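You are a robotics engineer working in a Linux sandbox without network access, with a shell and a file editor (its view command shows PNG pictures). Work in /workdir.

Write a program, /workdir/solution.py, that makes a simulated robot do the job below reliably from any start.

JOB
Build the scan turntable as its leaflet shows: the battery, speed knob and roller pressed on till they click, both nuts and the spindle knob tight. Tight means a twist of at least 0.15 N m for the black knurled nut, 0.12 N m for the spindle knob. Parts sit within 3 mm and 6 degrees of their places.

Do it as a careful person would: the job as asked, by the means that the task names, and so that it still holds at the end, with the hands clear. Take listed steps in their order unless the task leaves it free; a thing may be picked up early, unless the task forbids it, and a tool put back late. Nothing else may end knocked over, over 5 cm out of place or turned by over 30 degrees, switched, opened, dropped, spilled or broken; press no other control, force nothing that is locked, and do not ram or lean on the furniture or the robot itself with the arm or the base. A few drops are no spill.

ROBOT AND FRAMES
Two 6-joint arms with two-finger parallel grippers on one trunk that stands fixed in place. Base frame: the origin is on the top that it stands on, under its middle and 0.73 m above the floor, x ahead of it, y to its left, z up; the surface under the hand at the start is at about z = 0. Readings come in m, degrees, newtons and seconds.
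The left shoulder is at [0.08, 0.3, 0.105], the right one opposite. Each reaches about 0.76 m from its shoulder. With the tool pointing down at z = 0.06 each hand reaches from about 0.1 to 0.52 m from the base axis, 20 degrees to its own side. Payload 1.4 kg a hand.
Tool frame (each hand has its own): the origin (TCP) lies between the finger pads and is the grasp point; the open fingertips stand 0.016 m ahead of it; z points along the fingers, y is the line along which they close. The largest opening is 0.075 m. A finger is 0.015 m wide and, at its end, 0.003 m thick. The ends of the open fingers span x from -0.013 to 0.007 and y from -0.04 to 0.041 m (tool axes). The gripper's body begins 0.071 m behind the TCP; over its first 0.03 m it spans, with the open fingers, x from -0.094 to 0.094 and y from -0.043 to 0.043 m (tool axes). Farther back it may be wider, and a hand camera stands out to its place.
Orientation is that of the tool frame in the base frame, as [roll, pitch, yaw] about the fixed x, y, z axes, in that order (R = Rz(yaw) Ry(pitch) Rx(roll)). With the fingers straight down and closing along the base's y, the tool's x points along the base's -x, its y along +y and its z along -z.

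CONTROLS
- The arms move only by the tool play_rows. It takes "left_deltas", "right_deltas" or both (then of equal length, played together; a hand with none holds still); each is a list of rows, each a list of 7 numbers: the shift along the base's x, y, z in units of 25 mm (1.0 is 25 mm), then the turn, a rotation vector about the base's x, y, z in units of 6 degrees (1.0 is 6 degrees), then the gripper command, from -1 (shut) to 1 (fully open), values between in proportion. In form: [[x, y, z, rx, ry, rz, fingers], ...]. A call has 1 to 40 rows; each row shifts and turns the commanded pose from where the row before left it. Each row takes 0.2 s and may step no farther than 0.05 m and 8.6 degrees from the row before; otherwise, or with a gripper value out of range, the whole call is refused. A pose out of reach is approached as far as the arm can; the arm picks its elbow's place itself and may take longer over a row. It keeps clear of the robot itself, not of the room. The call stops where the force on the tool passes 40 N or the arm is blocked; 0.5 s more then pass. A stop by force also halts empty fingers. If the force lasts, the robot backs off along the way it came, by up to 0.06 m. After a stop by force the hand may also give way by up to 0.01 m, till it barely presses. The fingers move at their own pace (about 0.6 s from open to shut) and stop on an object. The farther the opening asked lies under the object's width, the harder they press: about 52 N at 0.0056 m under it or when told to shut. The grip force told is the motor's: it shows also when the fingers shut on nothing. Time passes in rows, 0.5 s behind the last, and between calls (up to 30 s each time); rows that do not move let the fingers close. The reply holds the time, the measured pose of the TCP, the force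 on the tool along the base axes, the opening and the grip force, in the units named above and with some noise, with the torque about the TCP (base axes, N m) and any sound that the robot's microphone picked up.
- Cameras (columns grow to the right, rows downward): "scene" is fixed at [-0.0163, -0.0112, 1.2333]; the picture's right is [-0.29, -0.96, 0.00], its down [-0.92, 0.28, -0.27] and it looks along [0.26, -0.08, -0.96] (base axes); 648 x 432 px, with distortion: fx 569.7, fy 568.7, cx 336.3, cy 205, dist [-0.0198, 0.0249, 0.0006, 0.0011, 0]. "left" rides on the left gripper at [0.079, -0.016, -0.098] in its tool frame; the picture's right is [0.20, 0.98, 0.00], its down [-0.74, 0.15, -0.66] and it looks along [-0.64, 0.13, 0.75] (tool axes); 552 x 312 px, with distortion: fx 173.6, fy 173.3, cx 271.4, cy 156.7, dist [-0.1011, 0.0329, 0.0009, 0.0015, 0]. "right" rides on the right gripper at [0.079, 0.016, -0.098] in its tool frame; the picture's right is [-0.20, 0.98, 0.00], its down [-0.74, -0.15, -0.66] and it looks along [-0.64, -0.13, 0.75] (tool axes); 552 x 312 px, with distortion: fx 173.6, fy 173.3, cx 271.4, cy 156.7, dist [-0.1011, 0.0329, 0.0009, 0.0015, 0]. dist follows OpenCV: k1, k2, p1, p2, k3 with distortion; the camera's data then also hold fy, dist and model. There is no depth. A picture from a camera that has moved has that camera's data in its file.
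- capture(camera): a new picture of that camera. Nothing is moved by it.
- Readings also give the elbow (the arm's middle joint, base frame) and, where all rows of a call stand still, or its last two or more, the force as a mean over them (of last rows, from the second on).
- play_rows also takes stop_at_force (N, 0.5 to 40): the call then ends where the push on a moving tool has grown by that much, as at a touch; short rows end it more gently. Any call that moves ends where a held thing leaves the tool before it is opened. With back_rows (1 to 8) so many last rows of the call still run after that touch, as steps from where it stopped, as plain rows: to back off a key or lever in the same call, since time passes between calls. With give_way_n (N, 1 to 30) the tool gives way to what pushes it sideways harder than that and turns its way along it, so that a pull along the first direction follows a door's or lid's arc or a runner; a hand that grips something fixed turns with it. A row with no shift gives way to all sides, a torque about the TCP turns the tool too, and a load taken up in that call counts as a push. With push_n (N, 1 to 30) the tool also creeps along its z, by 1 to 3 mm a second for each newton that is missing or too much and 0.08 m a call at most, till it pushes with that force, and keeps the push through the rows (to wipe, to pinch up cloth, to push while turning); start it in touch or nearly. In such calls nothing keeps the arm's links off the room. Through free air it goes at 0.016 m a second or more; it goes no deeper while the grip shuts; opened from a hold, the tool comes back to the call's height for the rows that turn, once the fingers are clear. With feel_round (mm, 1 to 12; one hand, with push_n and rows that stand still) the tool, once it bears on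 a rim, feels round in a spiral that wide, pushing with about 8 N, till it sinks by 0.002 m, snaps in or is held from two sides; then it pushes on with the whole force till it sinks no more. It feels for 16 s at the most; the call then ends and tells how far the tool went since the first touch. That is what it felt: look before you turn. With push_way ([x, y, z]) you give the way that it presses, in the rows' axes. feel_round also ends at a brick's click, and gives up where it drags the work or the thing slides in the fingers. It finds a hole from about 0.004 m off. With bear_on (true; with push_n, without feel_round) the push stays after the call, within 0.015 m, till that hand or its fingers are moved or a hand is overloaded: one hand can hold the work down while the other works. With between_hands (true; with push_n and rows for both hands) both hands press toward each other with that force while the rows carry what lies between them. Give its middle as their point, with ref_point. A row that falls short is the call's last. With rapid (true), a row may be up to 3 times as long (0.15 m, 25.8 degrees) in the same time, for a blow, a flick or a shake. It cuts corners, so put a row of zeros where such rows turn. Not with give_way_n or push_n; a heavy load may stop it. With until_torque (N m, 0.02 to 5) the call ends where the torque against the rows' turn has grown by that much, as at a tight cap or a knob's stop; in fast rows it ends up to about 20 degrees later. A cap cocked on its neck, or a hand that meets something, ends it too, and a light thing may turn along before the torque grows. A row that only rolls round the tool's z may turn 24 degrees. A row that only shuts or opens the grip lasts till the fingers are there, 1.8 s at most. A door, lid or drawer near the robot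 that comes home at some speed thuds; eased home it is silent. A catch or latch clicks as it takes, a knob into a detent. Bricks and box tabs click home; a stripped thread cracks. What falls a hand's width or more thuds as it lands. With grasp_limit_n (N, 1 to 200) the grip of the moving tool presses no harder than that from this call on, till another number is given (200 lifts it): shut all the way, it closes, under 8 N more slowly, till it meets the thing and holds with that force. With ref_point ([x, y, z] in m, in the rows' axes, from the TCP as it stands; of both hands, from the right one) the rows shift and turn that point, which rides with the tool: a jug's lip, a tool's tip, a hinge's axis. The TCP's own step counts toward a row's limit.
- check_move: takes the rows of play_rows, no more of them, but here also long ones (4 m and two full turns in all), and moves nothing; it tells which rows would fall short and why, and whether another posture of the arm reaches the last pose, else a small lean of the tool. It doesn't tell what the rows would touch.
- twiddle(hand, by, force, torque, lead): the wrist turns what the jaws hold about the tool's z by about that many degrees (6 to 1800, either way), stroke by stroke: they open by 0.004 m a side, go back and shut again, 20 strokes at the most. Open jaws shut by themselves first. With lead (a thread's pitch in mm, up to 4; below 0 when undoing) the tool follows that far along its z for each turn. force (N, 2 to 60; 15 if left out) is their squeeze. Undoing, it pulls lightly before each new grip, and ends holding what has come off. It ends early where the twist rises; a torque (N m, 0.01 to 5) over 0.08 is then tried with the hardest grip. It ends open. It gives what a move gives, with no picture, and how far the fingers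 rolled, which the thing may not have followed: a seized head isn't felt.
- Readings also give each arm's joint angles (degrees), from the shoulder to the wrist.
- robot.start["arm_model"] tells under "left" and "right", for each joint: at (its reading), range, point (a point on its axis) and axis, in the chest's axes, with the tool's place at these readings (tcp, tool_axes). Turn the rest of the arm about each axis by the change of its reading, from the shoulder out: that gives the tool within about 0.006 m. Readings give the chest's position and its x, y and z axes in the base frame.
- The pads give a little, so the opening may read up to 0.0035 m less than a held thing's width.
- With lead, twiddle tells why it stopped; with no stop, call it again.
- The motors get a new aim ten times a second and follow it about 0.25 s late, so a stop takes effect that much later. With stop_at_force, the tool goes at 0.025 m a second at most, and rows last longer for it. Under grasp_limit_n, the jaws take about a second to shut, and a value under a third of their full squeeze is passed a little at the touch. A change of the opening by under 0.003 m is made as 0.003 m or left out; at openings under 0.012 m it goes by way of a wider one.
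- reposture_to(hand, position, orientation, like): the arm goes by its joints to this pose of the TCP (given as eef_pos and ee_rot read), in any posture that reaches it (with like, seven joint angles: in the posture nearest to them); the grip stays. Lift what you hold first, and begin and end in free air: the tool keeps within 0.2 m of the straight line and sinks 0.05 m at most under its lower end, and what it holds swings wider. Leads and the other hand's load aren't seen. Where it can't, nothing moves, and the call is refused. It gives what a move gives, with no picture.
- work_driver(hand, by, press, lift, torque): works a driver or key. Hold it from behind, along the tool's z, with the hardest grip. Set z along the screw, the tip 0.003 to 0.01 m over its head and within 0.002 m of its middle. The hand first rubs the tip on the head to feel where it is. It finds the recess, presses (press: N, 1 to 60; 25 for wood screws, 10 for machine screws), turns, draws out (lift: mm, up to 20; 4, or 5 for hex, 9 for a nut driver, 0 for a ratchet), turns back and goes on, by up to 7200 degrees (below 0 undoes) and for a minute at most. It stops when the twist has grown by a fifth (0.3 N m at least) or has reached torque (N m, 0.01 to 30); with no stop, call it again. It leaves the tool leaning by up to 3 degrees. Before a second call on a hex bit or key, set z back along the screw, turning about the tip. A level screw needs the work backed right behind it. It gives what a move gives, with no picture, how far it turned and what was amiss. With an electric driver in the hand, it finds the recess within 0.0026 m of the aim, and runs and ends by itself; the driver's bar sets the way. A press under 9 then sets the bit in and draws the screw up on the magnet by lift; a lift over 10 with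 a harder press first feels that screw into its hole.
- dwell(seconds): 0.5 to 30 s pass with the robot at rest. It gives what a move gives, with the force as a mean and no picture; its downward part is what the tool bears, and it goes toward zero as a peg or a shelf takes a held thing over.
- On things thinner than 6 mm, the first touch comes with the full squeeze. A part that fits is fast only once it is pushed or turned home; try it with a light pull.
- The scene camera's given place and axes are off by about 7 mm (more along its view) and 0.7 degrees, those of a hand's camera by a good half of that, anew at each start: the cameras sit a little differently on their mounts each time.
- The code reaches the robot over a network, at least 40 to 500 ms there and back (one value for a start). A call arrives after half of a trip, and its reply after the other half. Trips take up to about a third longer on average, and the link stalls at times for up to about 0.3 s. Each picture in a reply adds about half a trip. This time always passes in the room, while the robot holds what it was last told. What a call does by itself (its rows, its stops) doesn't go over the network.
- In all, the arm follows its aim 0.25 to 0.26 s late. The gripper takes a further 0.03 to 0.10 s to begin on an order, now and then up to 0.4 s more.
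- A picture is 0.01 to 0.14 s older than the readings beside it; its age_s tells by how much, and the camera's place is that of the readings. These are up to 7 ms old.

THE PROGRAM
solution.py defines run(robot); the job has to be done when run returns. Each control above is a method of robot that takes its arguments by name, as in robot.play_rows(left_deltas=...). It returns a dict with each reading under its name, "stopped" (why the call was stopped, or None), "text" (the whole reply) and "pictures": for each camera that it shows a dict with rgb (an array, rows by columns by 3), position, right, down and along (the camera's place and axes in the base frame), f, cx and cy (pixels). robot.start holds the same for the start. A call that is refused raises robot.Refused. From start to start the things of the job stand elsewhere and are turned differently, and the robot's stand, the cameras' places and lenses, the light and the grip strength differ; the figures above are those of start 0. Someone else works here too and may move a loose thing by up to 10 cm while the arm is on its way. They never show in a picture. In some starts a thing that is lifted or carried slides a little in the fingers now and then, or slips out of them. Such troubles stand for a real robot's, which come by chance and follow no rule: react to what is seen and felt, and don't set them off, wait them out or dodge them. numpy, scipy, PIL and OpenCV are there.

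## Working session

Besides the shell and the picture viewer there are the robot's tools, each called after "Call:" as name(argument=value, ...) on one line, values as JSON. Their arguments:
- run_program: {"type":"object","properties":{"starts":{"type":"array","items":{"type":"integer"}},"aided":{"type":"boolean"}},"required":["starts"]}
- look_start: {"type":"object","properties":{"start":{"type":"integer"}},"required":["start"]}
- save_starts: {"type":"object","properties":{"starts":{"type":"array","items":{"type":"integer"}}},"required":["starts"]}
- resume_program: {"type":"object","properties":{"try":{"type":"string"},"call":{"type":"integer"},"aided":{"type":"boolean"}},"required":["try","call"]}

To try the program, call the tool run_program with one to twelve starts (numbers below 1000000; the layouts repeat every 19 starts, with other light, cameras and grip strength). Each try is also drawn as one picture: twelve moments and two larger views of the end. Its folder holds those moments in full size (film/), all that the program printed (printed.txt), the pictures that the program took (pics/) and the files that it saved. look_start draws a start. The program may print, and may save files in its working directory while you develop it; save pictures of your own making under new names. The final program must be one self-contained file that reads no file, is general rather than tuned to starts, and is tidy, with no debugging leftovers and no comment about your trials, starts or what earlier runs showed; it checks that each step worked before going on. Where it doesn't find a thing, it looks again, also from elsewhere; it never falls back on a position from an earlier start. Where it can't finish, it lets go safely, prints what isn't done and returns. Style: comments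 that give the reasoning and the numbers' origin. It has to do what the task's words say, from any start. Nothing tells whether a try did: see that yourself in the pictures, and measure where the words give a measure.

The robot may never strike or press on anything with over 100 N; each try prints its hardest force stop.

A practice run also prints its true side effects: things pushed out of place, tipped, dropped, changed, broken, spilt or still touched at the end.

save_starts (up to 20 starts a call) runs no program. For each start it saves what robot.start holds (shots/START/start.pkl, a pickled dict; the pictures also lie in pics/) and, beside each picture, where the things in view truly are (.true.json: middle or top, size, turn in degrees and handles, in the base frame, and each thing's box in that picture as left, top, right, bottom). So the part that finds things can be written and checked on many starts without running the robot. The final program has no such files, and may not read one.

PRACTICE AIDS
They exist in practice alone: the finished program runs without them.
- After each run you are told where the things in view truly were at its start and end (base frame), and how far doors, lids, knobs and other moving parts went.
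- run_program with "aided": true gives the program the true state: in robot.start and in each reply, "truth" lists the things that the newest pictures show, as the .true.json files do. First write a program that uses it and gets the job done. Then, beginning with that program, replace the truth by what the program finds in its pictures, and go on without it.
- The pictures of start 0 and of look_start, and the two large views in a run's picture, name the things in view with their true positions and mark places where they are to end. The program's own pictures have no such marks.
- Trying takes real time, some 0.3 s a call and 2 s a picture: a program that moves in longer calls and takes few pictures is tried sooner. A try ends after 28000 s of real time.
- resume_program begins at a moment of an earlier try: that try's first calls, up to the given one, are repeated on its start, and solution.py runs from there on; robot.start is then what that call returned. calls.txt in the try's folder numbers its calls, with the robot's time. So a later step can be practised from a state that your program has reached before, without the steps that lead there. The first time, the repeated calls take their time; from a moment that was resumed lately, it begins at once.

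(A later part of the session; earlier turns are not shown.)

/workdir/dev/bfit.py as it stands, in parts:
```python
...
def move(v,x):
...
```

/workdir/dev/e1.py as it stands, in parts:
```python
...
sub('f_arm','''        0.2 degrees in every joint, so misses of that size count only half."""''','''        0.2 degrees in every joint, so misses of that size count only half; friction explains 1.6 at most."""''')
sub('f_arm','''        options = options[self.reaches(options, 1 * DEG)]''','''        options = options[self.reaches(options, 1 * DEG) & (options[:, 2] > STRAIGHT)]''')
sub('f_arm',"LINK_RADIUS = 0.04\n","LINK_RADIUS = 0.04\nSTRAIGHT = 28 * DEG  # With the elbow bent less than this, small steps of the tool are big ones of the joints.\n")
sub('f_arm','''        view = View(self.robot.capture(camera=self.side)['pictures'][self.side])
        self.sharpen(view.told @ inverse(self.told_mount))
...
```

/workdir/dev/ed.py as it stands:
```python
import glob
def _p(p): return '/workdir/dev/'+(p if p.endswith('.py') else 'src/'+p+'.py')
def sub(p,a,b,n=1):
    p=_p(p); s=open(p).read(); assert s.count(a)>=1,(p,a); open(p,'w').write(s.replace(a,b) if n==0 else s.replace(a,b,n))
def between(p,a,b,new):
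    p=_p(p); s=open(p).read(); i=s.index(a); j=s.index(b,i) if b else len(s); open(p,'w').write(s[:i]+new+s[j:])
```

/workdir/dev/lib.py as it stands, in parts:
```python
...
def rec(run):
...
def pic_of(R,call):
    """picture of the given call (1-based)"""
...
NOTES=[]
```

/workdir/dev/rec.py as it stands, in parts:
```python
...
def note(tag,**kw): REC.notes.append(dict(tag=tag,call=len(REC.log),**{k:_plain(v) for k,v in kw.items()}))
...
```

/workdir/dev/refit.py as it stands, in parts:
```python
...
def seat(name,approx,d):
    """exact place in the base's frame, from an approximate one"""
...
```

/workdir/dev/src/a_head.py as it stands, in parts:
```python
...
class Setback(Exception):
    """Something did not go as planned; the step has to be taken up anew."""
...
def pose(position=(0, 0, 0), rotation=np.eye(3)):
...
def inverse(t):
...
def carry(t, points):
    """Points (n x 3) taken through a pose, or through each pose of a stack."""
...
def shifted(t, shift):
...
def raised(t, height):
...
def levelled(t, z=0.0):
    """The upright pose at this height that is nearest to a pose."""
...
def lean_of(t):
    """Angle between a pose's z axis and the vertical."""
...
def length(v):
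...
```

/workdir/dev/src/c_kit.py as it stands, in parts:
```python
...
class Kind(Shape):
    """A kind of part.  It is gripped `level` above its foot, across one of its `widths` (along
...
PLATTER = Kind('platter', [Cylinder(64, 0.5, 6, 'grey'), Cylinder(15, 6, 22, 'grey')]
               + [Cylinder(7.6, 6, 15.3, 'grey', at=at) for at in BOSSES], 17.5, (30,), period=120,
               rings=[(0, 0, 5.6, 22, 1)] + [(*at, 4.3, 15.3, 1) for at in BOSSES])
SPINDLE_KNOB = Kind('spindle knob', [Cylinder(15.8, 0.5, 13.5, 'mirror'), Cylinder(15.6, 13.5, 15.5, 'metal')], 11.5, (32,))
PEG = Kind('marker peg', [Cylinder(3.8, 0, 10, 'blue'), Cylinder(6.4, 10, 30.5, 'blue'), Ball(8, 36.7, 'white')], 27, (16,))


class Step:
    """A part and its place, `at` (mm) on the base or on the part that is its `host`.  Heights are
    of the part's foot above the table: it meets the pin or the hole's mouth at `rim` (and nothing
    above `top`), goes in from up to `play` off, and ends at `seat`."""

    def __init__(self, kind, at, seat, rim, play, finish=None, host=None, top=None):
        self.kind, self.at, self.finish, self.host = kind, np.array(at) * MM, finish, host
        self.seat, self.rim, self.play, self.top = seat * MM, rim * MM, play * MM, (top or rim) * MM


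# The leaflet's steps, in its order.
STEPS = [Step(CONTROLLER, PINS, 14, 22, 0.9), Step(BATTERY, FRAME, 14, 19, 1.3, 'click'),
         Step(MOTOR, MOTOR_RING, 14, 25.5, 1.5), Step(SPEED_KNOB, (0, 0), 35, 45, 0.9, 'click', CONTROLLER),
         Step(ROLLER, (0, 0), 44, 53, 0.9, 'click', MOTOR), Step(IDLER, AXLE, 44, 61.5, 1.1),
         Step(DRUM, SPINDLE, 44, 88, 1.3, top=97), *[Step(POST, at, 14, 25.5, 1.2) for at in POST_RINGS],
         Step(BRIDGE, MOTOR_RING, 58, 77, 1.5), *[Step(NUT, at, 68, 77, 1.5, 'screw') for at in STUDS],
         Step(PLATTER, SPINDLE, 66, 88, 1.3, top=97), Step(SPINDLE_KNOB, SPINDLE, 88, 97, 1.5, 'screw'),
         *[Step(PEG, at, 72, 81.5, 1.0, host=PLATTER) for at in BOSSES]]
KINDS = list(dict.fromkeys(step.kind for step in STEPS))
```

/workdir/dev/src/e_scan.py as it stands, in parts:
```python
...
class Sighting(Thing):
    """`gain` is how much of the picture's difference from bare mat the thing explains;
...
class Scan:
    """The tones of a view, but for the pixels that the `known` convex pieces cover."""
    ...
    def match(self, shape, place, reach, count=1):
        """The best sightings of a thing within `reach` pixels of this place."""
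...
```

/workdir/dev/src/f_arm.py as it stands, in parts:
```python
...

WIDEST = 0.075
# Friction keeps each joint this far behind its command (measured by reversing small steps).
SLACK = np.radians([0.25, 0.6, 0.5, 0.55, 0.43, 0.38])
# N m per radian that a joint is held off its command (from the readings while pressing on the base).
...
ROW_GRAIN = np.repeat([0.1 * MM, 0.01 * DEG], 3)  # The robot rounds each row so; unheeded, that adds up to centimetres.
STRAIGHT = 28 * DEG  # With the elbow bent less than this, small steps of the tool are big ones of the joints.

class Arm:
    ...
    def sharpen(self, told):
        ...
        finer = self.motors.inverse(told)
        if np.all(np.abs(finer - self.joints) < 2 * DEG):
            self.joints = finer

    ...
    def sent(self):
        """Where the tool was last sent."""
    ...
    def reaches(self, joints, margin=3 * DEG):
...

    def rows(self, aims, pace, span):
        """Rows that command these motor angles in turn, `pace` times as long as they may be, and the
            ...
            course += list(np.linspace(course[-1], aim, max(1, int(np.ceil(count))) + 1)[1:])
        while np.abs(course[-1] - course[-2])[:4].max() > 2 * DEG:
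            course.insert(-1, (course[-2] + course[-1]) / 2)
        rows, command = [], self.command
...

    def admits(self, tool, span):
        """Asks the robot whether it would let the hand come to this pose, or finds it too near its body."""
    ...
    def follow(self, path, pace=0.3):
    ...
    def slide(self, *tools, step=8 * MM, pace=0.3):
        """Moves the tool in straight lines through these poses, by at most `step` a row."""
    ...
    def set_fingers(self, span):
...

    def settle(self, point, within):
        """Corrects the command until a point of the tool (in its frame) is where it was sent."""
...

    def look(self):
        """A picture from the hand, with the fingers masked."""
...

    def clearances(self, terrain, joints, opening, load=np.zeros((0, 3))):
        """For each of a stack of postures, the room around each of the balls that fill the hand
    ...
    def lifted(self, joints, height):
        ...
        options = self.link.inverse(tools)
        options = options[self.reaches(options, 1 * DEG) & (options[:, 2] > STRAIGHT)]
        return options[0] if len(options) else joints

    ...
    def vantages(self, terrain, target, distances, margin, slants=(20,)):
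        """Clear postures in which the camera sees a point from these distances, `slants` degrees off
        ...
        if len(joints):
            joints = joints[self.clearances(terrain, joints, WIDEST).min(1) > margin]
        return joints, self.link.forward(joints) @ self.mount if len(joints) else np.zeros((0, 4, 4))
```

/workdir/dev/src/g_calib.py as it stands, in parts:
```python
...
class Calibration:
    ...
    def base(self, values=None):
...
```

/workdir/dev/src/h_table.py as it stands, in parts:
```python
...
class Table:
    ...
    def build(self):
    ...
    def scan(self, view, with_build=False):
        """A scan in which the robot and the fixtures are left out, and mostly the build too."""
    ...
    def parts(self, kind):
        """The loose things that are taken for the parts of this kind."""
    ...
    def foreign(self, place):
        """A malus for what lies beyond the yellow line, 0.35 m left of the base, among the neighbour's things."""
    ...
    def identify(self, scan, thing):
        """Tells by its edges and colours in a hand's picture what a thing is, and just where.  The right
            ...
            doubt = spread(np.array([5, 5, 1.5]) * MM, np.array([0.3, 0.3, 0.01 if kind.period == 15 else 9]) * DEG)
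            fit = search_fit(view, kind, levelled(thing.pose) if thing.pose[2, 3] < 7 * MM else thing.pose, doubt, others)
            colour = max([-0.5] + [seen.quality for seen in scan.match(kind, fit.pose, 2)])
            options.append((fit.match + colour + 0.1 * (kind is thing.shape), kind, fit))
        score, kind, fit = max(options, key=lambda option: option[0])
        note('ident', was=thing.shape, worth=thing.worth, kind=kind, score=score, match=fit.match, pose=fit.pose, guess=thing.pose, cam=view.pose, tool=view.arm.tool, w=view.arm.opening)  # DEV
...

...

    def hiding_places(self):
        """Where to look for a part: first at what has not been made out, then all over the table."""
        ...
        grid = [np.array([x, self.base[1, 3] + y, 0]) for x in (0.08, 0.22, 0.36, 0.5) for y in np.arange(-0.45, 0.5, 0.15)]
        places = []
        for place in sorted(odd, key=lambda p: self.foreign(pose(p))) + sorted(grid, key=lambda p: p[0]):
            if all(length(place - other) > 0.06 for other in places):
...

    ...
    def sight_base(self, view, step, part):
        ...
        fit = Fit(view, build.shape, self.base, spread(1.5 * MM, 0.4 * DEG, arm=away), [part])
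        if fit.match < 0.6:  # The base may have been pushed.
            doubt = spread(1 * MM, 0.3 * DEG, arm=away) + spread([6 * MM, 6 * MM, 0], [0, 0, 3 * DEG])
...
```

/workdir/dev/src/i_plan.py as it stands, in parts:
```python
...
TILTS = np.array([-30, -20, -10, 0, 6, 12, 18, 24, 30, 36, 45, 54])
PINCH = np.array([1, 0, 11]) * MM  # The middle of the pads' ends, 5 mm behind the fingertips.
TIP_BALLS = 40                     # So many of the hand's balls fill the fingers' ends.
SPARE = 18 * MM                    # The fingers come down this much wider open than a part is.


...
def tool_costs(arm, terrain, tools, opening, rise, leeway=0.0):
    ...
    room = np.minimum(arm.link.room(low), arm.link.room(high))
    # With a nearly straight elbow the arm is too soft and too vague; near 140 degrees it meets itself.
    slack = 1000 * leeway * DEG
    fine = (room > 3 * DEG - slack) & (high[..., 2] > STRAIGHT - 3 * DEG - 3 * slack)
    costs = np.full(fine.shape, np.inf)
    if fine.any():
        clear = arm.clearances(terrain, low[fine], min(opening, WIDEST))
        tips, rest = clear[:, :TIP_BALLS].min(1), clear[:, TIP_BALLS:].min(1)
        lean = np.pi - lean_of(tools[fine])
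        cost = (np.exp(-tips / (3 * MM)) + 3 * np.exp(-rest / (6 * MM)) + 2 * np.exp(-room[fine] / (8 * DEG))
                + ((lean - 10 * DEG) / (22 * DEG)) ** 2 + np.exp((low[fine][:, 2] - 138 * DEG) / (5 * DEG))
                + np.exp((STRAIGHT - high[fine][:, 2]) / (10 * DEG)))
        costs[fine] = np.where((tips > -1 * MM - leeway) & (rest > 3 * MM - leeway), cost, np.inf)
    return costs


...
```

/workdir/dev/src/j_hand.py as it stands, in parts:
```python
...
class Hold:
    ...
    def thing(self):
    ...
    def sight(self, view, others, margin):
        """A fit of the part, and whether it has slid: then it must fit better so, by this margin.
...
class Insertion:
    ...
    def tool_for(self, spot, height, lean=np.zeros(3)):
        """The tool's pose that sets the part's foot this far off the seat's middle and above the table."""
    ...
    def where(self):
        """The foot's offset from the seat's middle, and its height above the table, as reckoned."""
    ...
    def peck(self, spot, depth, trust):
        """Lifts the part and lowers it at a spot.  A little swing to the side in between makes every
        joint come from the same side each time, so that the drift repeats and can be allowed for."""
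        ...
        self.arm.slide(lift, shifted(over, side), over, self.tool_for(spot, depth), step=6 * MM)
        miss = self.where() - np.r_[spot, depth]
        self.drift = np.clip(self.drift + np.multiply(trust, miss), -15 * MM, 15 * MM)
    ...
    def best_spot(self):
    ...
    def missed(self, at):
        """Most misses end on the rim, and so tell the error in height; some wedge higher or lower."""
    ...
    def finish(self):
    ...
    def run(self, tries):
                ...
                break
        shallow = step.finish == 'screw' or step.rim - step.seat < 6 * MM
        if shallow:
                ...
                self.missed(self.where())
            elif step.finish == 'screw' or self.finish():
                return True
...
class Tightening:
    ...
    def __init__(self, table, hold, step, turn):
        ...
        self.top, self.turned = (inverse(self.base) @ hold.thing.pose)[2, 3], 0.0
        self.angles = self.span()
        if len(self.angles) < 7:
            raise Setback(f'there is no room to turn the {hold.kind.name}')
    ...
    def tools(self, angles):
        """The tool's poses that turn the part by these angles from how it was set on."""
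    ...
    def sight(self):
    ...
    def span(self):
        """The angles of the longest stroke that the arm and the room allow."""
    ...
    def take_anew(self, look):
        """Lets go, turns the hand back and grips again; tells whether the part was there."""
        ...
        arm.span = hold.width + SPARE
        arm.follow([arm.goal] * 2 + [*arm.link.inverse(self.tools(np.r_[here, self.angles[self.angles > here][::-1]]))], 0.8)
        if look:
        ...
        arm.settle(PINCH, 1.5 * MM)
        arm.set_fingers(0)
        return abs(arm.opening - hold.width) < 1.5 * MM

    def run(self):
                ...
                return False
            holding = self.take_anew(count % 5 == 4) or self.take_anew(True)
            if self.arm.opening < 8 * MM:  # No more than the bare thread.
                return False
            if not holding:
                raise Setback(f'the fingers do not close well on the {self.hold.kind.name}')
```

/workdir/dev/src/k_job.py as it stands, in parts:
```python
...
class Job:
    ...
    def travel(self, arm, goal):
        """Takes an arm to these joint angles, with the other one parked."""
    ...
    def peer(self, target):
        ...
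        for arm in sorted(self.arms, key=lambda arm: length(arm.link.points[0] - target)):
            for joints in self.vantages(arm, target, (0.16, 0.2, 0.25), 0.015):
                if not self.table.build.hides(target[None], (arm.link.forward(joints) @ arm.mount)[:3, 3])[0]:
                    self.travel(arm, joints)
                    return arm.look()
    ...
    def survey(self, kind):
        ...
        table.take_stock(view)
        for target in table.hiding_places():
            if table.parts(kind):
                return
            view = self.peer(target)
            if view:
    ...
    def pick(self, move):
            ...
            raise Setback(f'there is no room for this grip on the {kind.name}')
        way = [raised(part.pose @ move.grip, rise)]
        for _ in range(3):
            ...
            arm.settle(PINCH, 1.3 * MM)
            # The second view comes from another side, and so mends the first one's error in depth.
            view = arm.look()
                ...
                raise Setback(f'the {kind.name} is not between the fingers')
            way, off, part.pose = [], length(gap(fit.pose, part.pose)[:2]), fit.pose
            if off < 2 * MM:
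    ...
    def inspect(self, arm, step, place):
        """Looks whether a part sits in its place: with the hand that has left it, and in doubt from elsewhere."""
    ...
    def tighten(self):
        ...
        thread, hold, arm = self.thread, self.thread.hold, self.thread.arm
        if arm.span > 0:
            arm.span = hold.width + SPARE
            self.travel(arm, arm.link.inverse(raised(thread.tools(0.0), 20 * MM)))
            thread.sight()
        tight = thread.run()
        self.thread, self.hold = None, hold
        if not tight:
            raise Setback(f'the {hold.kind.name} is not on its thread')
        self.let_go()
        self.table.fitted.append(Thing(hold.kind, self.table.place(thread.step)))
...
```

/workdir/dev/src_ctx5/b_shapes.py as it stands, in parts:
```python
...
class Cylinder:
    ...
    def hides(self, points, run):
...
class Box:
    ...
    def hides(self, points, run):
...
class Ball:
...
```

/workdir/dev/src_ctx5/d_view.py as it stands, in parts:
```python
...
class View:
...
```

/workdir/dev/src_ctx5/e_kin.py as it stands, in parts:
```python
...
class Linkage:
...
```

Call:
resume_program(try="027_start8", call=75, aided=true)

```text
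start 8: the program ran to its end; ended at 264 s after 68 calls; force stops 0; side effects: tt pack is still touched; picture: runs/030_start8/film.png
truly, at the start (base frame, m): turntable base middle [0.44, -0.065, 0.048], turned -90.0 degrees; speed controller middle [0.329, 0.174, 0.016], turned 8.0 degrees; can motor middle [0.303, 0.304, 0.02], turned 13.0 degrees; idler wheel middle [0.481, 0.264, 0.006], turned -87.0 degrees; drum wheel middle [0.415, 0.116, 0.011], turned 40.0 degrees; ball post middle [0.269, -0.454, 0.026], turned -42.0 degrees; ball post middle [0.147, -0.25, 0.026], turned -76.0 degrees; ball post middle [0.308, -0.042, 0.026], turned -175.0 degrees; motor bridge middle [0.128, -0.11, 0.005], turned -177.0 degrees; scan platter middle [0.443, -0.274, 0.011], turned -88.0 degrees; marker peg middle [0.256, -0.056, 0.022], turned -170.0 degrees; marker peg middle [0.231, -0.206, 0.022], turned -110.0 degrees; marker peg middle [0.308, -0.191, 0.022], turned 95.0 degrees; battery pack middle [0.296, 0.238, 0.01], turned 3.0 degrees; speed knob middle [0.251, 0.117, 0.008], turned 179.0 degrees; drive roller middle [0.245, -0.016, 0.007], turned -75.0 degrees
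truly, at the end (base frame, m): turntable base middle [0.44, -0.065, 0.048], turned -90.0 degrees; speed controller middle [0.406, 0.022, 0.03], turned -90.0 degrees; can motor middle [0.303, 0.304, 0.02], turned 13.0 degrees; idler wheel middle [0.481, 0.264, 0.006], turned -87.0 degrees; drum wheel middle [0.415, 0.116, 0.011], turned 40.0 degrees; ball post middle [0.269, -0.454, 0.026], turned -42.0 degrees; ball post middle [0.147, -0.25, 0.026], turned -76.0 degrees; ball post middle [0.308, -0.042, 0.026], turned -175.0 degrees; motor bridge middle [0.128, -0.11, 0.005], turned -177.0 degrees; scan platter middle [0.443, -0.274, 0.011], turned -88.0 degrees; marker peg middle [0.256, -0.056, 0.022], turned -170.0 degrees; marker peg middle [0.231, -0.206, 0.022], turned -110.0 degrees; marker peg middle [0.308, -0.191, 0.022], turned 95.0 degrees; battery pack middle [0.466, 0.027, 0.114], turned 89.0 degrees; speed knob middle [0.251, 0.117, 0.008], turned 179.0 degrees; drive roller middle [0.245, -0.016, 0.007], turned -75.0 degrees
e26 -11 -11 -12 -12 | 
e62 -43 -32 -7 -7 | e28 15 9 -12 -12 | 3
e62 -28 -9 -9 -8 | e28 14 -10 -12 -12 | 8
e61 -8 -8 -8 -8 | e28 -4 -11 -11 -10 | 20
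e41 -30 -9 -8 -8 | e49 -9 -9 -8 -8 | e55 -8 -8 -8 -8 | e61 -8 -8 -8 -8 | 
e56 -7 -7 -7 -7 | e50 -8 -8 -8 -8 | e40 -7 -7 -7 -7 | e27 9 -12 -12 -12 | 
e63 -28 -6 -6 -6 | e26 12 -12 -12 -11 |
```

```bash
cd /workdir/dev
python - <<'E'
from ed import *
sub('c_kit',"SPINDLE_KNOB = Kind('spindle knob', [Cylinder(15.8, 0.5, 13.5, 'mirror'), Cylinder(15.6, 13.5, 15.5, 'metal')], 11.5, (32,))",
 "SPINDLE_KNOB = Kind('spindle knob', [Cylinder(16.7, 0.5, 14, 'mirror'), Cylinder(16.5, 14, 15, 'metal')], 9, (33,))")
sub('c_kit',"[Cylinder(3.8, 0, 10, 'blue'), Cylinder(6.4, 10, 30.5, 'blue'), Ball(8, 36.7, 'white')]","[Cylinder(3.8, 0, 9, 'blue'), Cylinder(6.4, 9, 31, 'blue'), Ball(7.9, 36.7, 'white')]")
sub('c_kit',"Cylinder(7.6, 6, 15.3, 'grey', at=at)","Cylinder(7.8, 6, 15.3, 'grey', at=at)")
between('c_kit','class Step:','KINDS = ','''class Step:
    """A part and its place, `at` (mm) on the base or on the part that is its `host`.  Heights are
    of the part's foot above the table: it meets the pin or the hole's mouth at `rim` (and nothing
    above `top`), goes in from up to `play` off, and ends at `seat`.  Some go in by only a short
    `lead` before they have to be pressed or screwed."""

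    def __init__(self, kind, at, seat, rim, play, finish=None, host=None, top=None, lead=0):
        self.kind, self.at, self.finish, self.host = kind, np.array(at) * MM, finish, host
        self.seat, self.rim, self.play, self.top, self.lead = np.array([seat, rim, play, top or rim, lead]) * MM


# The leaflet's steps, in its order.
STEPS = [Step(CONTROLLER, PINS, 14, 22, 0.9), Step(BATTERY, FRAME, 14, 19, 1.3, 'click', lead=3),
         Step(MOTOR, MOTOR_RING, 14, 25.5, 1.5), Step(SPEED_KNOB, (0, 0), 35, 45, 0.9, 'click', CONTROLLER),
         Step(ROLLER, (0, 0), 44, 53, 0.9, 'click', MOTOR), Step(IDLER, AXLE, 44, 61.5, 1.1),
         Step(DRUM, SPINDLE, 44, 88, 1.3, top=97), *[Step(POST, at, 14, 25.5, 1.2) for at in POST_RINGS],
         Step(BRIDGE, MOTOR_RING, 58, 77, 1.5), *[Step(NUT, at, 68, 77, 1.5, 'screw', lead=2.8) for at in STUDS],
         Step(PLATTER, SPINDLE, 66, 88, 1.3, top=97), Step(SPINDLE_KNOB, SPINDLE, 89.5, 97, 1.5, 'screw', lead=2),
         *[Step(PEG, at, 72, 81.5, 1.0, host=PLATTER) for at in BOSSES]]
''')
sub('f_arm',"STRAIGHT = 28 * DEG  # With the elbow bent less than this, small steps of the tool are big ones of the joints.",
"""# With the elbow bent less than this, the hand strays centimetres from its readings unless the elbow moves slowly.
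STRAIGHT = 42 * DEG""")
sub('f_arm','''    def rows(self, aims, pace, span):''','''    def bend(self, joints):
        """The elbow's angle, as it reads or as the true pose of the tool needs it, whichever is less."""
        return np.minimum(joints, np.nan_to_num(self.motors.inverse(self.link.forward(joints))))[..., 2]

    def rows(self, aims, pace, span):''')
sub('f_arm','''        while np.abs(course[-1] - course[-2])[:4].max() > 2 * DEG:
''','''        counts = 1 + np.abs(np.diff(np.minimum(self.bend(np.array(course)), STRAIGHT))) // (1.5 * DEG)
        course[1:] = [aim for a, b, count in zip(course, course[1:], counts) for aim in np.linspace(a, b, int(count) + 1)[1:]]
        while np.abs(course[-1] - course[-2])[:4].max() > 2 * DEG:
''')
between('f_arm','    def settle(self','    def look(self','''    def dip(self, tool, drop):
        """Lowers the tool into a pose from `drop` above it.  Friction makes small corrections jump; but after
        a little swing to the side every joint comes the same way each time, so that the miss repeats."""
        over = raised(tool, max(drop, self.sent[2, 3] - tool[2, 3]))
        side = 2 * MM * self.link.frames(self.joints)[2][1]
        self.slide(raised(self.sent, over[2, 3] - self.sent[2, 3]), shifted(over, side), over, tool, step=6 * MM)

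    def land(self, tool, drift):
        """Dips the open fingers till they are in this pose, allowing for the `drift` so far.  Gives the new drift."""
        for _ in range(4):
            self.dip(shifted(tool, -drift), 10 * MM)
            miss = (self.tool - tool)[:3] @ np.r_[PINCH, 1]
            drift = np.clip(drift + 0.7 * miss, -10 * MM, 10 * MM)
            note('land', miss=miss, drift=drift, bend=self.bend(self.joints))  # DEV
            if length(miss[:2]) < 1.5 * MM and abs(miss[2]) < 2 * MM:
                break
        return drift

''')
sub('f_arm','''WIDEST = 0.075
''','''WIDEST = 0.075
PINCH = np.array([1, 0, 11]) * MM  # The middle of the pads' ends, 5 mm behind the fingertips.
''')
sub('i_plan','''PINCH = np.array([1, 0, 11]) * MM  # The middle of the pads' ends, 5 mm behind the fingertips.
TIP_BALLS = 40                     # So many of the hand's balls fill the fingers' ends.
SPARE = 18 * MM                    # The fingers come down this much wider open than a part is.
''','''TIP_BALLS = 40   # So many of the hand's balls fill the fingers' ends.
SPARE = 18 * MM  # The fingers come down this much wider open than a part is.
''')
sub('f_arm',"options = options[self.reaches(options, 1 * DEG) & (options[:, 2] > STRAIGHT)]\n","options = options[self.reaches(options, 1 * DEG)]\n        options = options[self.bend(options) > STRAIGHT - 4 * DEG] if len(options) else options\n")
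sub('f_arm',"            joints = joints[self.clearances(terrain, joints, WIDEST).min(1) > margin]","            joints = joints[(self.clearances(terrain, joints, WIDEST).min(1) > margin) & (self.bend(joints) > STRAIGHT + 5 * DEG)]")
sub('f_arm',"if np.all(np.abs(finer - self.joints) < 2 * DEG):","if np.all(np.abs(finer - self.joints) < 10 * DEG):")
between('i_plan',"    # With a nearly straight elbow","    return costs\n",'''    slack = 1000 * leeway * DEG
    fine, costs = room > 3 * DEG - slack, np.full(room.shape, np.inf)
    if fine.any():
        clear = arm.clearances(terrain, low[fine], min(opening, WIDEST))
        tips, rest = clear[:, :TIP_BALLS].min(1), clear[:, TIP_BALLS:].min(1)
        lean, bend = np.pi - lean_of(tools[fine]), arm.bend(high[fine])
        # The elbow should be neither nearly straight nor near 140 degrees, where the arm meets itself.
        cost = (np.exp(-tips / (3 * MM)) + 3 * np.exp(-rest / (6 * MM)) + 2 * np.exp(-room[fine] / (8 * DEG))
                + ((lean - 10 * DEG) / (22 * DEG)) ** 2 + np.exp((low[fine][:, 2] - 138 * DEG) / (5 * DEG))
                + 0.5 * np.exp((STRAIGHT - bend) / (10 * DEG)))
        costs[fine] = np.where((tips > -1 * MM - leeway) & (rest > 3 * MM - leeway) & (bend > 25 * DEG - 3 * slack), cost, np.inf)
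''')
# insertion
between('j_hand','        """Lifts the part and lowers it at a spot.',"        miss = self.where() - np.r_[spot, depth]",'''        """Lifts the part and lowers it at a spot; gives how far from there it came to rest."""
        self.arm.dip(self.tool_for(spot, depth), self.step.top + 8 * MM + max(0.0, self.drift[2]) - depth)
''')
between('j_hand',"        shallow = step.finish","            elif step.finish == 'screw' or self.finish():",'''        jams, felt = 0, None
        if step.lead:  # To tell so short a way in, the rim is felt first, well off the middle.
            self.peck(6.5 * MM * (self.seat[:3, :3].T @ self.arm.tool[:3, 1])[:2], step.rim - self.push, (0.3, 0.3, 0))
            self.missed(self.where())
            felt = self.where()[2]
        for _ in range(tries):
            self.peck(self.best_spot(), step.rim - self.push, (0.35, 0.35, 0))
            entered = self.where()[2] < felt - 0.55 * step.lead if step.lead else self.height < step.rim - 3.5 * MM
            if not entered and not self.clicked:
                self.missed(self.where())
''')
sub('j_hand',"        self.angles = self.span()\n","        self.angles, self.drift = self.span(), np.zeros(3)\n")
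between('j_hand',"        arm.follow([arm.goal] * 2 + [*arm.link","        arm.set_fingers(0)\n",'''        back = np.r_[here, self.angles[self.angles > here][::-1]]
        arm.follow([arm.goal] * 2 + [*arm.link.inverse(raised(self.tools(back), np.linspace(0, 6 * MM, len(back))))], 0.8)
        if look:
            self.sight()
        self.drift = arm.land(self.tools(self.angles[0]), self.drift)
''')
between('j_hand',"            holding = self.take_anew(count % 5 == 4)",None,'''            holding = self.take_anew(count % 5 == 4) or self.take_anew(True)
            if not holding:
                raise Setback(f'the fingers do not close well on the {self.hold.kind.name}')
''')
between('k_job',"        way = [raised(part.pose @ move.grip, rise)]","            # The second view",'''        arm.slide(raised(part.pose @ move.grip, rise))
        drift = np.zeros(3)
        for _ in range(3):
            drift = arm.land(raised(part.pose @ move.grip, 0.5 * MM), drift)
''')
sub('k_job',"way, off, part.pose = [], length(gap(fit.pose, part.pose)[:2]), fit.pose","off, part.pose = length(gap(fit.pose, part.pose)[:2]), fit.pose")
between('k_job',"        if arm.span > 0:\n            arm.span = hold.width + SPARE","        tight = thread.run()",'''        if arm.span > 0:
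            arm.span, above = hold.width + SPARE, arm.link.inverse(raised(thread.tools(0.0), 20 * MM))
            self.travel(arm, above)
            if not self.inspect(arm, thread.step, thread.place):
                self.thread = None
                raise Setback(f'the {hold.kind.name} has come off its thread')
            self.travel(arm, above)
            thread.sight()
''')
sub('k_job','''            for joints in self.vantages(arm, target, (0.16, 0.2, 0.25), 0.015):
                if not self.table.build.hides(target[None], (arm.link.forward(joints) @ arm.mount)[:3, 3])[0]:
''','''            for joints in self.vantages(arm, target, (0.16, 0.2, 0.25), 0.015)[:25]:
                tool = arm.link.forward(joints)
                if not self.table.build.hides(target[None], (tool @ arm.mount)[:3, 3])[0] and arm.admits(tool, arm.span):
''')
sub('k_job','''        for target in table.hiding_places():
            if table.parts(kind):
                return
''','''        for target in table.hiding_places(kind):
            if any(part.worth > 0.6 for part in table.parts(kind)):
                return
''')
between('h_table',"    def hiding_places(self):","        places = []",'''    def hiding_places(self, kind):
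        """Where to look for a part: at what may be one, at all else that has not been made out, then all over the table."""
        odd = [piece.mean(0) for piece in self.clutter] + [t.pose[:3, 3] for t in self.loose if t.worth < SURE]
        grid = [np.array([x, self.base[1, 3] + y, 0]) for x in (0.08, 0.22, 0.36, 0.5) for y in np.arange(-0.45, 0.5, 0.15)]
''')
sub('h_table',"        for place in sorted(odd, key=lambda p: self.foreign(pose(p))) + sorted(grid, key=lambda p: p[0]):","        for place in [part.pose[:3, 3] for part in self.parts(kind)] + sorted(odd, key=lambda p: self.foreign(pose(p))) + grid:")
sub('h_table',"        if fit.match < 0.6:  # The base may have been pushed.","        if fit.count < 100:  # So little of it tells nothing.\n            return self.base\n        if fit.match < 0.6:  # The base may have been pushed.")
between('h_table',"            fit = search_fit(view, kind, levelled(thing.pose) if","        score, kind, fit = max(",'''            guess = levelled(thing.pose) if thing.pose[2, 3] < 7 * MM else thing.pose
            # Prints and shadows have edges too, so the place that the colours suggest is tried as well.
            fits = [search_fit(view, kind, guess, doubt, others)]
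            fits += [Fit(view, kind, guess, doubt, others, start=seen.pose) for seen in scan.match(kind, guess, 12)]
            for fit in fits:
                colour = max([-0.5] + [seen.quality for seen in scan.match(kind, fit.pose, 2)])
                options.append((fit.match + colour + 0.1 * (kind is thing.shape), kind, fit))
''')
E
cat mock.py; cat t59.py
```

```text
"""kinematic stand-in with perfect sight, to catch crashes and planning gaps before a real run"""
import os; os.environ['OMP_NUM_THREADS']='1'; os.environ['OPENBLAS_NUM_THREADS']='1'
import sys,pickle,json,glob,numpy as np
sys.path.insert(0,'/workdir'); import importlib; S=importlib.import_module('solution')
class F:
    def __init__(s,view,shape,guess,doubt,*a,**k): s.pose,s.doubt,s.match,s.count=guess,doubt,.9,100
S.Fit=S.search_fit=F; S.Calibration.learn=lambda s,v:True; S.checkpoint=lambda o:0
def _stock(s,view):
    s.overview=type('O',(),dict(is_bare=lambda *a:True))()
    if not hasattr(s,'once'): s.once=1; s.loose=[S.Sighting(S.TNAME[t['name']],S.standing(*t['centre'][:2],np.radians(t['yaw']))) for t in M.truth if t['name'] in S.TNAME]
def _exam(s,view,c):
    for t in s.loose: t.worth,t.doubt=1.5,np.eye(6)
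S.Table.take_stock=_stock; S.Table.examine=_exam; S.find_base=lambda *a:[S.standing(*b['centre'][:2],np.radians(b['yaw'])) for b in M.truth if 'base' in b['name']][0]
S.Table.chart=lambda s,v:setattr(s,'fixtures',S.MAST.pieces+S.find_leaflets(v,s.base))
G=dict(w=0,ins=None,turn=0)
def wrap(cls,name,before):
    f=getattr(cls,name)
    def g(s,*a,**k): before(s,*a); return f(s,*a,**k)
    setattr(cls,name,g)
def on_pick(s,move):
    G.update(w=move.width-.002,ins=None,turn=0); M.truth[:]=[t for t in M.truth if np.hypot(*(np.array(t['centre'][:2])-move.part.pose[:2,3]))>.01]
wrap(S.Job,'pick',on_pick); wrap(S.Insertion,'run',lambda s,*a:G.update(ins=s,n=0)); wrap(S.Insertion,'peck',lambda s,*a:G.update(n=G['n']+1)); wrap(S.Job,'let_go',lambda s:G.update(ins=None)); wrap(S.Job,'tighten',lambda s:G.update(ins=None))
class Mock:
    Refused=ValueError
    def __init__(s,st):
        s.start=pickle.load(open(f'/workdir/shots/{st}/start.pkl','rb')); s.truth=[]
        for f in sorted(glob.glob(f'/workdir/shots/{st}/pics/*.true.json'))[::-1]: s.truth+=[t for t in json.load(open(f))['things'] if not any(t['centre']==u['centre'] for u in s.truth)]
        b=[t for t in s.truth if 'base' in t['name']][0]; s.r=dict(s.start); s.start['truth']=[]
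        for n,k in S.TNAME.items():   # the lists are cut at 16: put what is missing on free spots
            for _ in range(sum(st.kind is k for st in S.STEPS)-sum(t['name']==n for t in s.truth)):
                p=max(([x,y] for x in np.arange(.15,.45,.03) for y in np.arange(-.5,.2,.03)),key=lambda p:min(np.hypot(p[0]-t['centre'][0],p[1]-t['centre'][1])-max(t['size'][:2])*.6 for t in s.truth))
                s.truth.append(dict(name=n,centre=p+[0],yaw=0,tilt=0,foot_top_z=[0,.02],size=[.02]*3))
        s.k={d:S.Arm(s,d) for d in('left','right')}; s.T={d:a.tool for d,a in s.k.items()}
    def play_rows(s,**kw):
        s.r['heard']=None; s.r['stopped']=None
        for d in s.T:
            if d+'_deltas' not in kw: continue
            for row in kw[d+'_deltas']:
                st=np.array(row[:6])*np.repeat([.025,6*S.DEG],3); assert S.length(st[:3])<=.05 and S.length(st[3:])<=8.6*S.DEG,row
                s.T[d]=S.nudged(s.T[d],st); s.r[d+'_opening']=max(G['w'],(row[6]+1)/2*.075)
                if row[6]==-1 and 'until_torque' in kw:
                    G['turn']-=st[5]
                    if G['turn']>38: s.r['stopped']='torque grew'; break
            T=s.T[d]; I=G['ins']; f=0
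            if I:
                floor=I.step.rim if G['n']<3 else I.step.rim-.003 if I.step.finish=='screw' and not G['turn'] else I.step.seat
                pen=max(0,floor-(T@I.hold.grip)[2,3]); T=S.raised(T,pen); f=pen*600
                if f>16: s.r['heard']='snap'
            s.r[d+'_wrist_force']=[0,0,f]; s.r[d+'_ft_torque']=[0,0,.05+.5*(G['turn']>38 and 'until_torque' not in kw)]
            if s.r['stopped']: s.T[d]=T
            s.r[d+'_eef_pos']=T[:3,3]; s.r[d+'_ee_rot']=S.Rotation.from_matrix(T[:3,:3]).as_euler('xyz',degrees=True); s.r[d+'_joint angles']=np.insert(np.degrees(s.k[d].motors.inverse(T)),2,0); s.__dict__.setdefault('M',{})[d]=T
        return dict(s.r,pictures={})
    def check_move(s,**k): return dict(text='')
    def capture(s,camera):
        p=dict(s.start['pictures'][camera])
        if camera!='scene':
            C=s.M[camera]@s.k[camera].told_mount; p.update(position=C[:3,3],right=C[:3,0],down=C[:3,1],along=C[:3,2])
        return dict(pictures={camera:p},truth=s.truth)
if __name__=='__main__':
    os.chdir('/tmp'); S.SLACK=S.SLACK*0
    for st in sys.argv[1:]: print('== start',st); M=Mock(int(st)); S.run(M)
"""per insertion: peck heights (reckoned) and the last sink, with the true foot height afterwards"""
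from lib import *
exec(open('y1.py').readline()); np.set_printoptions(precision=1)
kind=sys.argv[1]
for run in sys.argv[2:]:
    R=rec(run); on=False; o=''
    for n in R['notes']:
        if n['tag']=='move':
            if o: print(o)
            on=kind in n['kind']; o='%s %d %s t%.0f:'%(run[2:3]+run[9:],n['call'],n['arm'][0],180-np.degrees(lean_of(n['grip']))) if on else ''; last=None
        if not on or len(o)>330: continue
        if n['tag']=='peck': o+=' %.0f,%.0f@%.1f(%.0f)'%(*(n['at']*1e3),n['F'][2])
        if n['tag'] in('sink','press') and n.get('rocks',0) in(0,3): o+=' %s%.1f(%.0f)'%(n['tag'][0],n['at'][2]*1e3,n['F'][2])
        if n['tag']=='inspect':
            t=[t for t in R['log'][n['call']-1][2].get('truth',[]) if kind in TNAME.get(t['name'],BASE if 0 else PEG).name and length(np.array(t['centre'][:2])-n['pose'][:2,3])<.01]
            o+=' T%s'%[x['foot_top_z'][0] for x in t]
    if o: print(o)
```

```bash
cd /workdir/dev; cat > t70.py <<'E'
"""identify again on the recorded hover pictures, against the truth"""
from t69 import *
for run in sys.argv[1:]:
    R=rec(run); J=job_of(R); tb=J.table; tb.fitted=tb.fitted[:1]; A={a.side:a for a in J.arms}; bad=0; n_=0; t0=time.time(); E=[]
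    for n in R['notes']:
        if n['tag']!='ident': continue
        L=R['log'][n['call']-1]; v=View(pic_of(R,n['call'])); v.pose=n['cam']; a=A[L[1]['camera']]; v.arm=a
        for piece in hand_pieces(n['w']): v.blank(carry(n['tool'],piece),3)
        th=Sighting(KIND[n['was']],levelled(n['guess'])); tb.loose=[th]; NOTES.clear()
        tb.identify(Scan(v,tb.fixtures+tb.rack+tb.build.pieces),th)
        if not NOTES: continue
        k=NOTES[-1][1]; tr=[t for t in L[2]['truth'] if t['name'] in TNAME]; t=min(tr,key=lambda t:length(np.array(t['centre'][:2])-n['guess'][:2,3]))
        e=(k['pose'][:3,3]-np.r_[t['centre'][:2],0])*1e3; n_+=1
        if length(e)<25 and (TNAME[t['name']] is not k['kind'] or th.worth<1 or length(e)>7): print('  ',n['call'],'true',t['name'],'>',k['kind'].name,'s%.2f m%.2f'%(k['score'],k['match']),e,'| was',n['kind'],'m%.2f'%n['match'],'d %.0f'%(1e3*length(v.eye-k['pose'][:3,3])))
        elif length(e)>=25 and th.worth>1: print('  ',n['call'],'unlisted >',k['kind'].name,'s%.2f m%.2f'%(k['score'],k['match']),k['pose'][:3,3]*1e3)
    print(run,n_,'%.2f s each'%((time.time()-t0)/n_))
E
python t70.py 027_start8 027_start5 > /tmp/a.txt & python t70.py 027_start0 027_start12 024_start7 > /tmp/b.txt; wait; cat /tmp/a.txt /tmp/b.txt; python build.py y1.py; timeout 500 python mock.py 8 | cut -c1-900
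```

```text
   102 unlisted > nut s1.98 m0.98 [ 236.1 -141.3   -0. ]
   108 unlisted > nut s1.54 m0.98 [150.9  12.9   1.2]
   114 unlisted > spindle knob s1.90 m0.97 [ 511.6 -408.1    3.2]
   124 unlisted > nut s1.88 m0.91 [151.7  13.5   1. ]
   127 unlisted > nut s1.96 m0.97 [ 236.5 -140.8   -0.2]
027_start8 37 0.38 s each
   45 unlisted > spindle knob s2.02 m1.00 [206.1  67.6   2.3]
   127 unlisted > spindle knob s2.00 m1.00 [208.9  70.2  -0.4]
   153 unlisted > nut s1.98 m0.97 [295.9 -59.4  -1.4]
   153 unlisted > nut s1.77 m0.84 [ 287.6 -117.6   -1.3]
   510 unlisted > nut s1.97 m0.95 [295.8 -57.1  -1.4]
   683 unlisted > spindle knob s1.99 m1.00 [206.7  67.5   2.5]
027_start5 32 0.40 s each
   93 unlisted > spindle knob s2.00 m0.99 [ 272.6 -203.6   -0.1]
   93 unlisted > nut s1.85 m0.90 [ 233.7 -130.2   -0.4]
   174 unlisted > nut s2.01 m0.98 [ 515.  -134.8   -1.2]
   349 unlisted > spindle knob s2.03 m1.00 [ 271.9 -203.3    0.1]
   349 unlisted > nut s1.95 m0.93 [ 234.4 -130.    -1. ]
   689 unlisted > spindle knob s2.03 m1.00 [ 269.  -199.2    0.6]
027_start0 77 0.45 s each
   66 unlisted > nut s1.75 m0.99 [337.6 240.5   0.1]
   132 unlisted > nut s2.01 m0.97 [337.8 241.3  -0. ]
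   312 unlisted > nut s1.97 m0.95 [338.6 241.5  -0.3]
   335 unlisted > nut s1.97 m0.96 [339.  239.6  -0.1]
   453 unlisted > nut s1.94 m0.98 [510.9 113.8  -0.2]
   659 unlisted > spindle knob s1.47 m0.98 [106.3 -40.5  -0.1]
   720 unlisted > spindle knob s1.60 m1.00 [103.7 -41.6  -0.4]
027_start12 38 0.44 s each
   43 unlisted > spindle knob s1.66 m1.00 [195.7  47.5  -2.1]
   395 unlisted > spindle knob s1.98 m0.99 [196.9  49.8  -0. ]
   395 unlisted > nut s1.97 m0.97 [ 139.7 -121.4   -0.3]
   395 unlisted > nut s2.01 m0.97 [ 229.5 -146.4   -0. ]
   540 unlisted > spindle knob s1.39 m1.00 [195.5  49.8  -1.6]
   646 unlisted > nut s1.81 m0.93 [ 139.3 -121.2   -0.5]
   646 unlisted > nut s1.94 m0.93 [ 229.7 -146.8   -1.4]
   753 unlisted > nut s1.78 m0.91 [ 141.  -121.7   -0.8]
   911 unlisted > nut s1.78 m0.98 [ 137.9 -121.1    0.2]
   979 unlisted > nut s2.00 m0.98 [ 137.2 -118.3    0.2]
024_start7 46 0.42 s each
2233 lines
== start 8
38 ller l p2 m90; 63 tery l p2; 86 otor l p2 m90; 109 knob l p2; 133 ller r p2; 157 dler l p2 m90; 180 drum r p2 m90; 205 post r p2 m90; 228 post r p2 m90; [262 0] route lacks 4
[264 0] route lacks 4
251 post r p2 m90; 274 idge l p2 m90; 297 nut r p2 s18 T0.55; 422 nut rr p2 s20 T0.55; 581 tter r p2 m90; 605 knob r p2 s18 T0.55; [730 0] route lacks 5
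730  peg r p2 m90; 753  peg r p2 m90; 776  peg r p2 m90; wall 12 calls 801 sim 0
```

```bash
cd /workdir/dev; python build.py y1.py TRIES=5
```

```text
2234 lines
```

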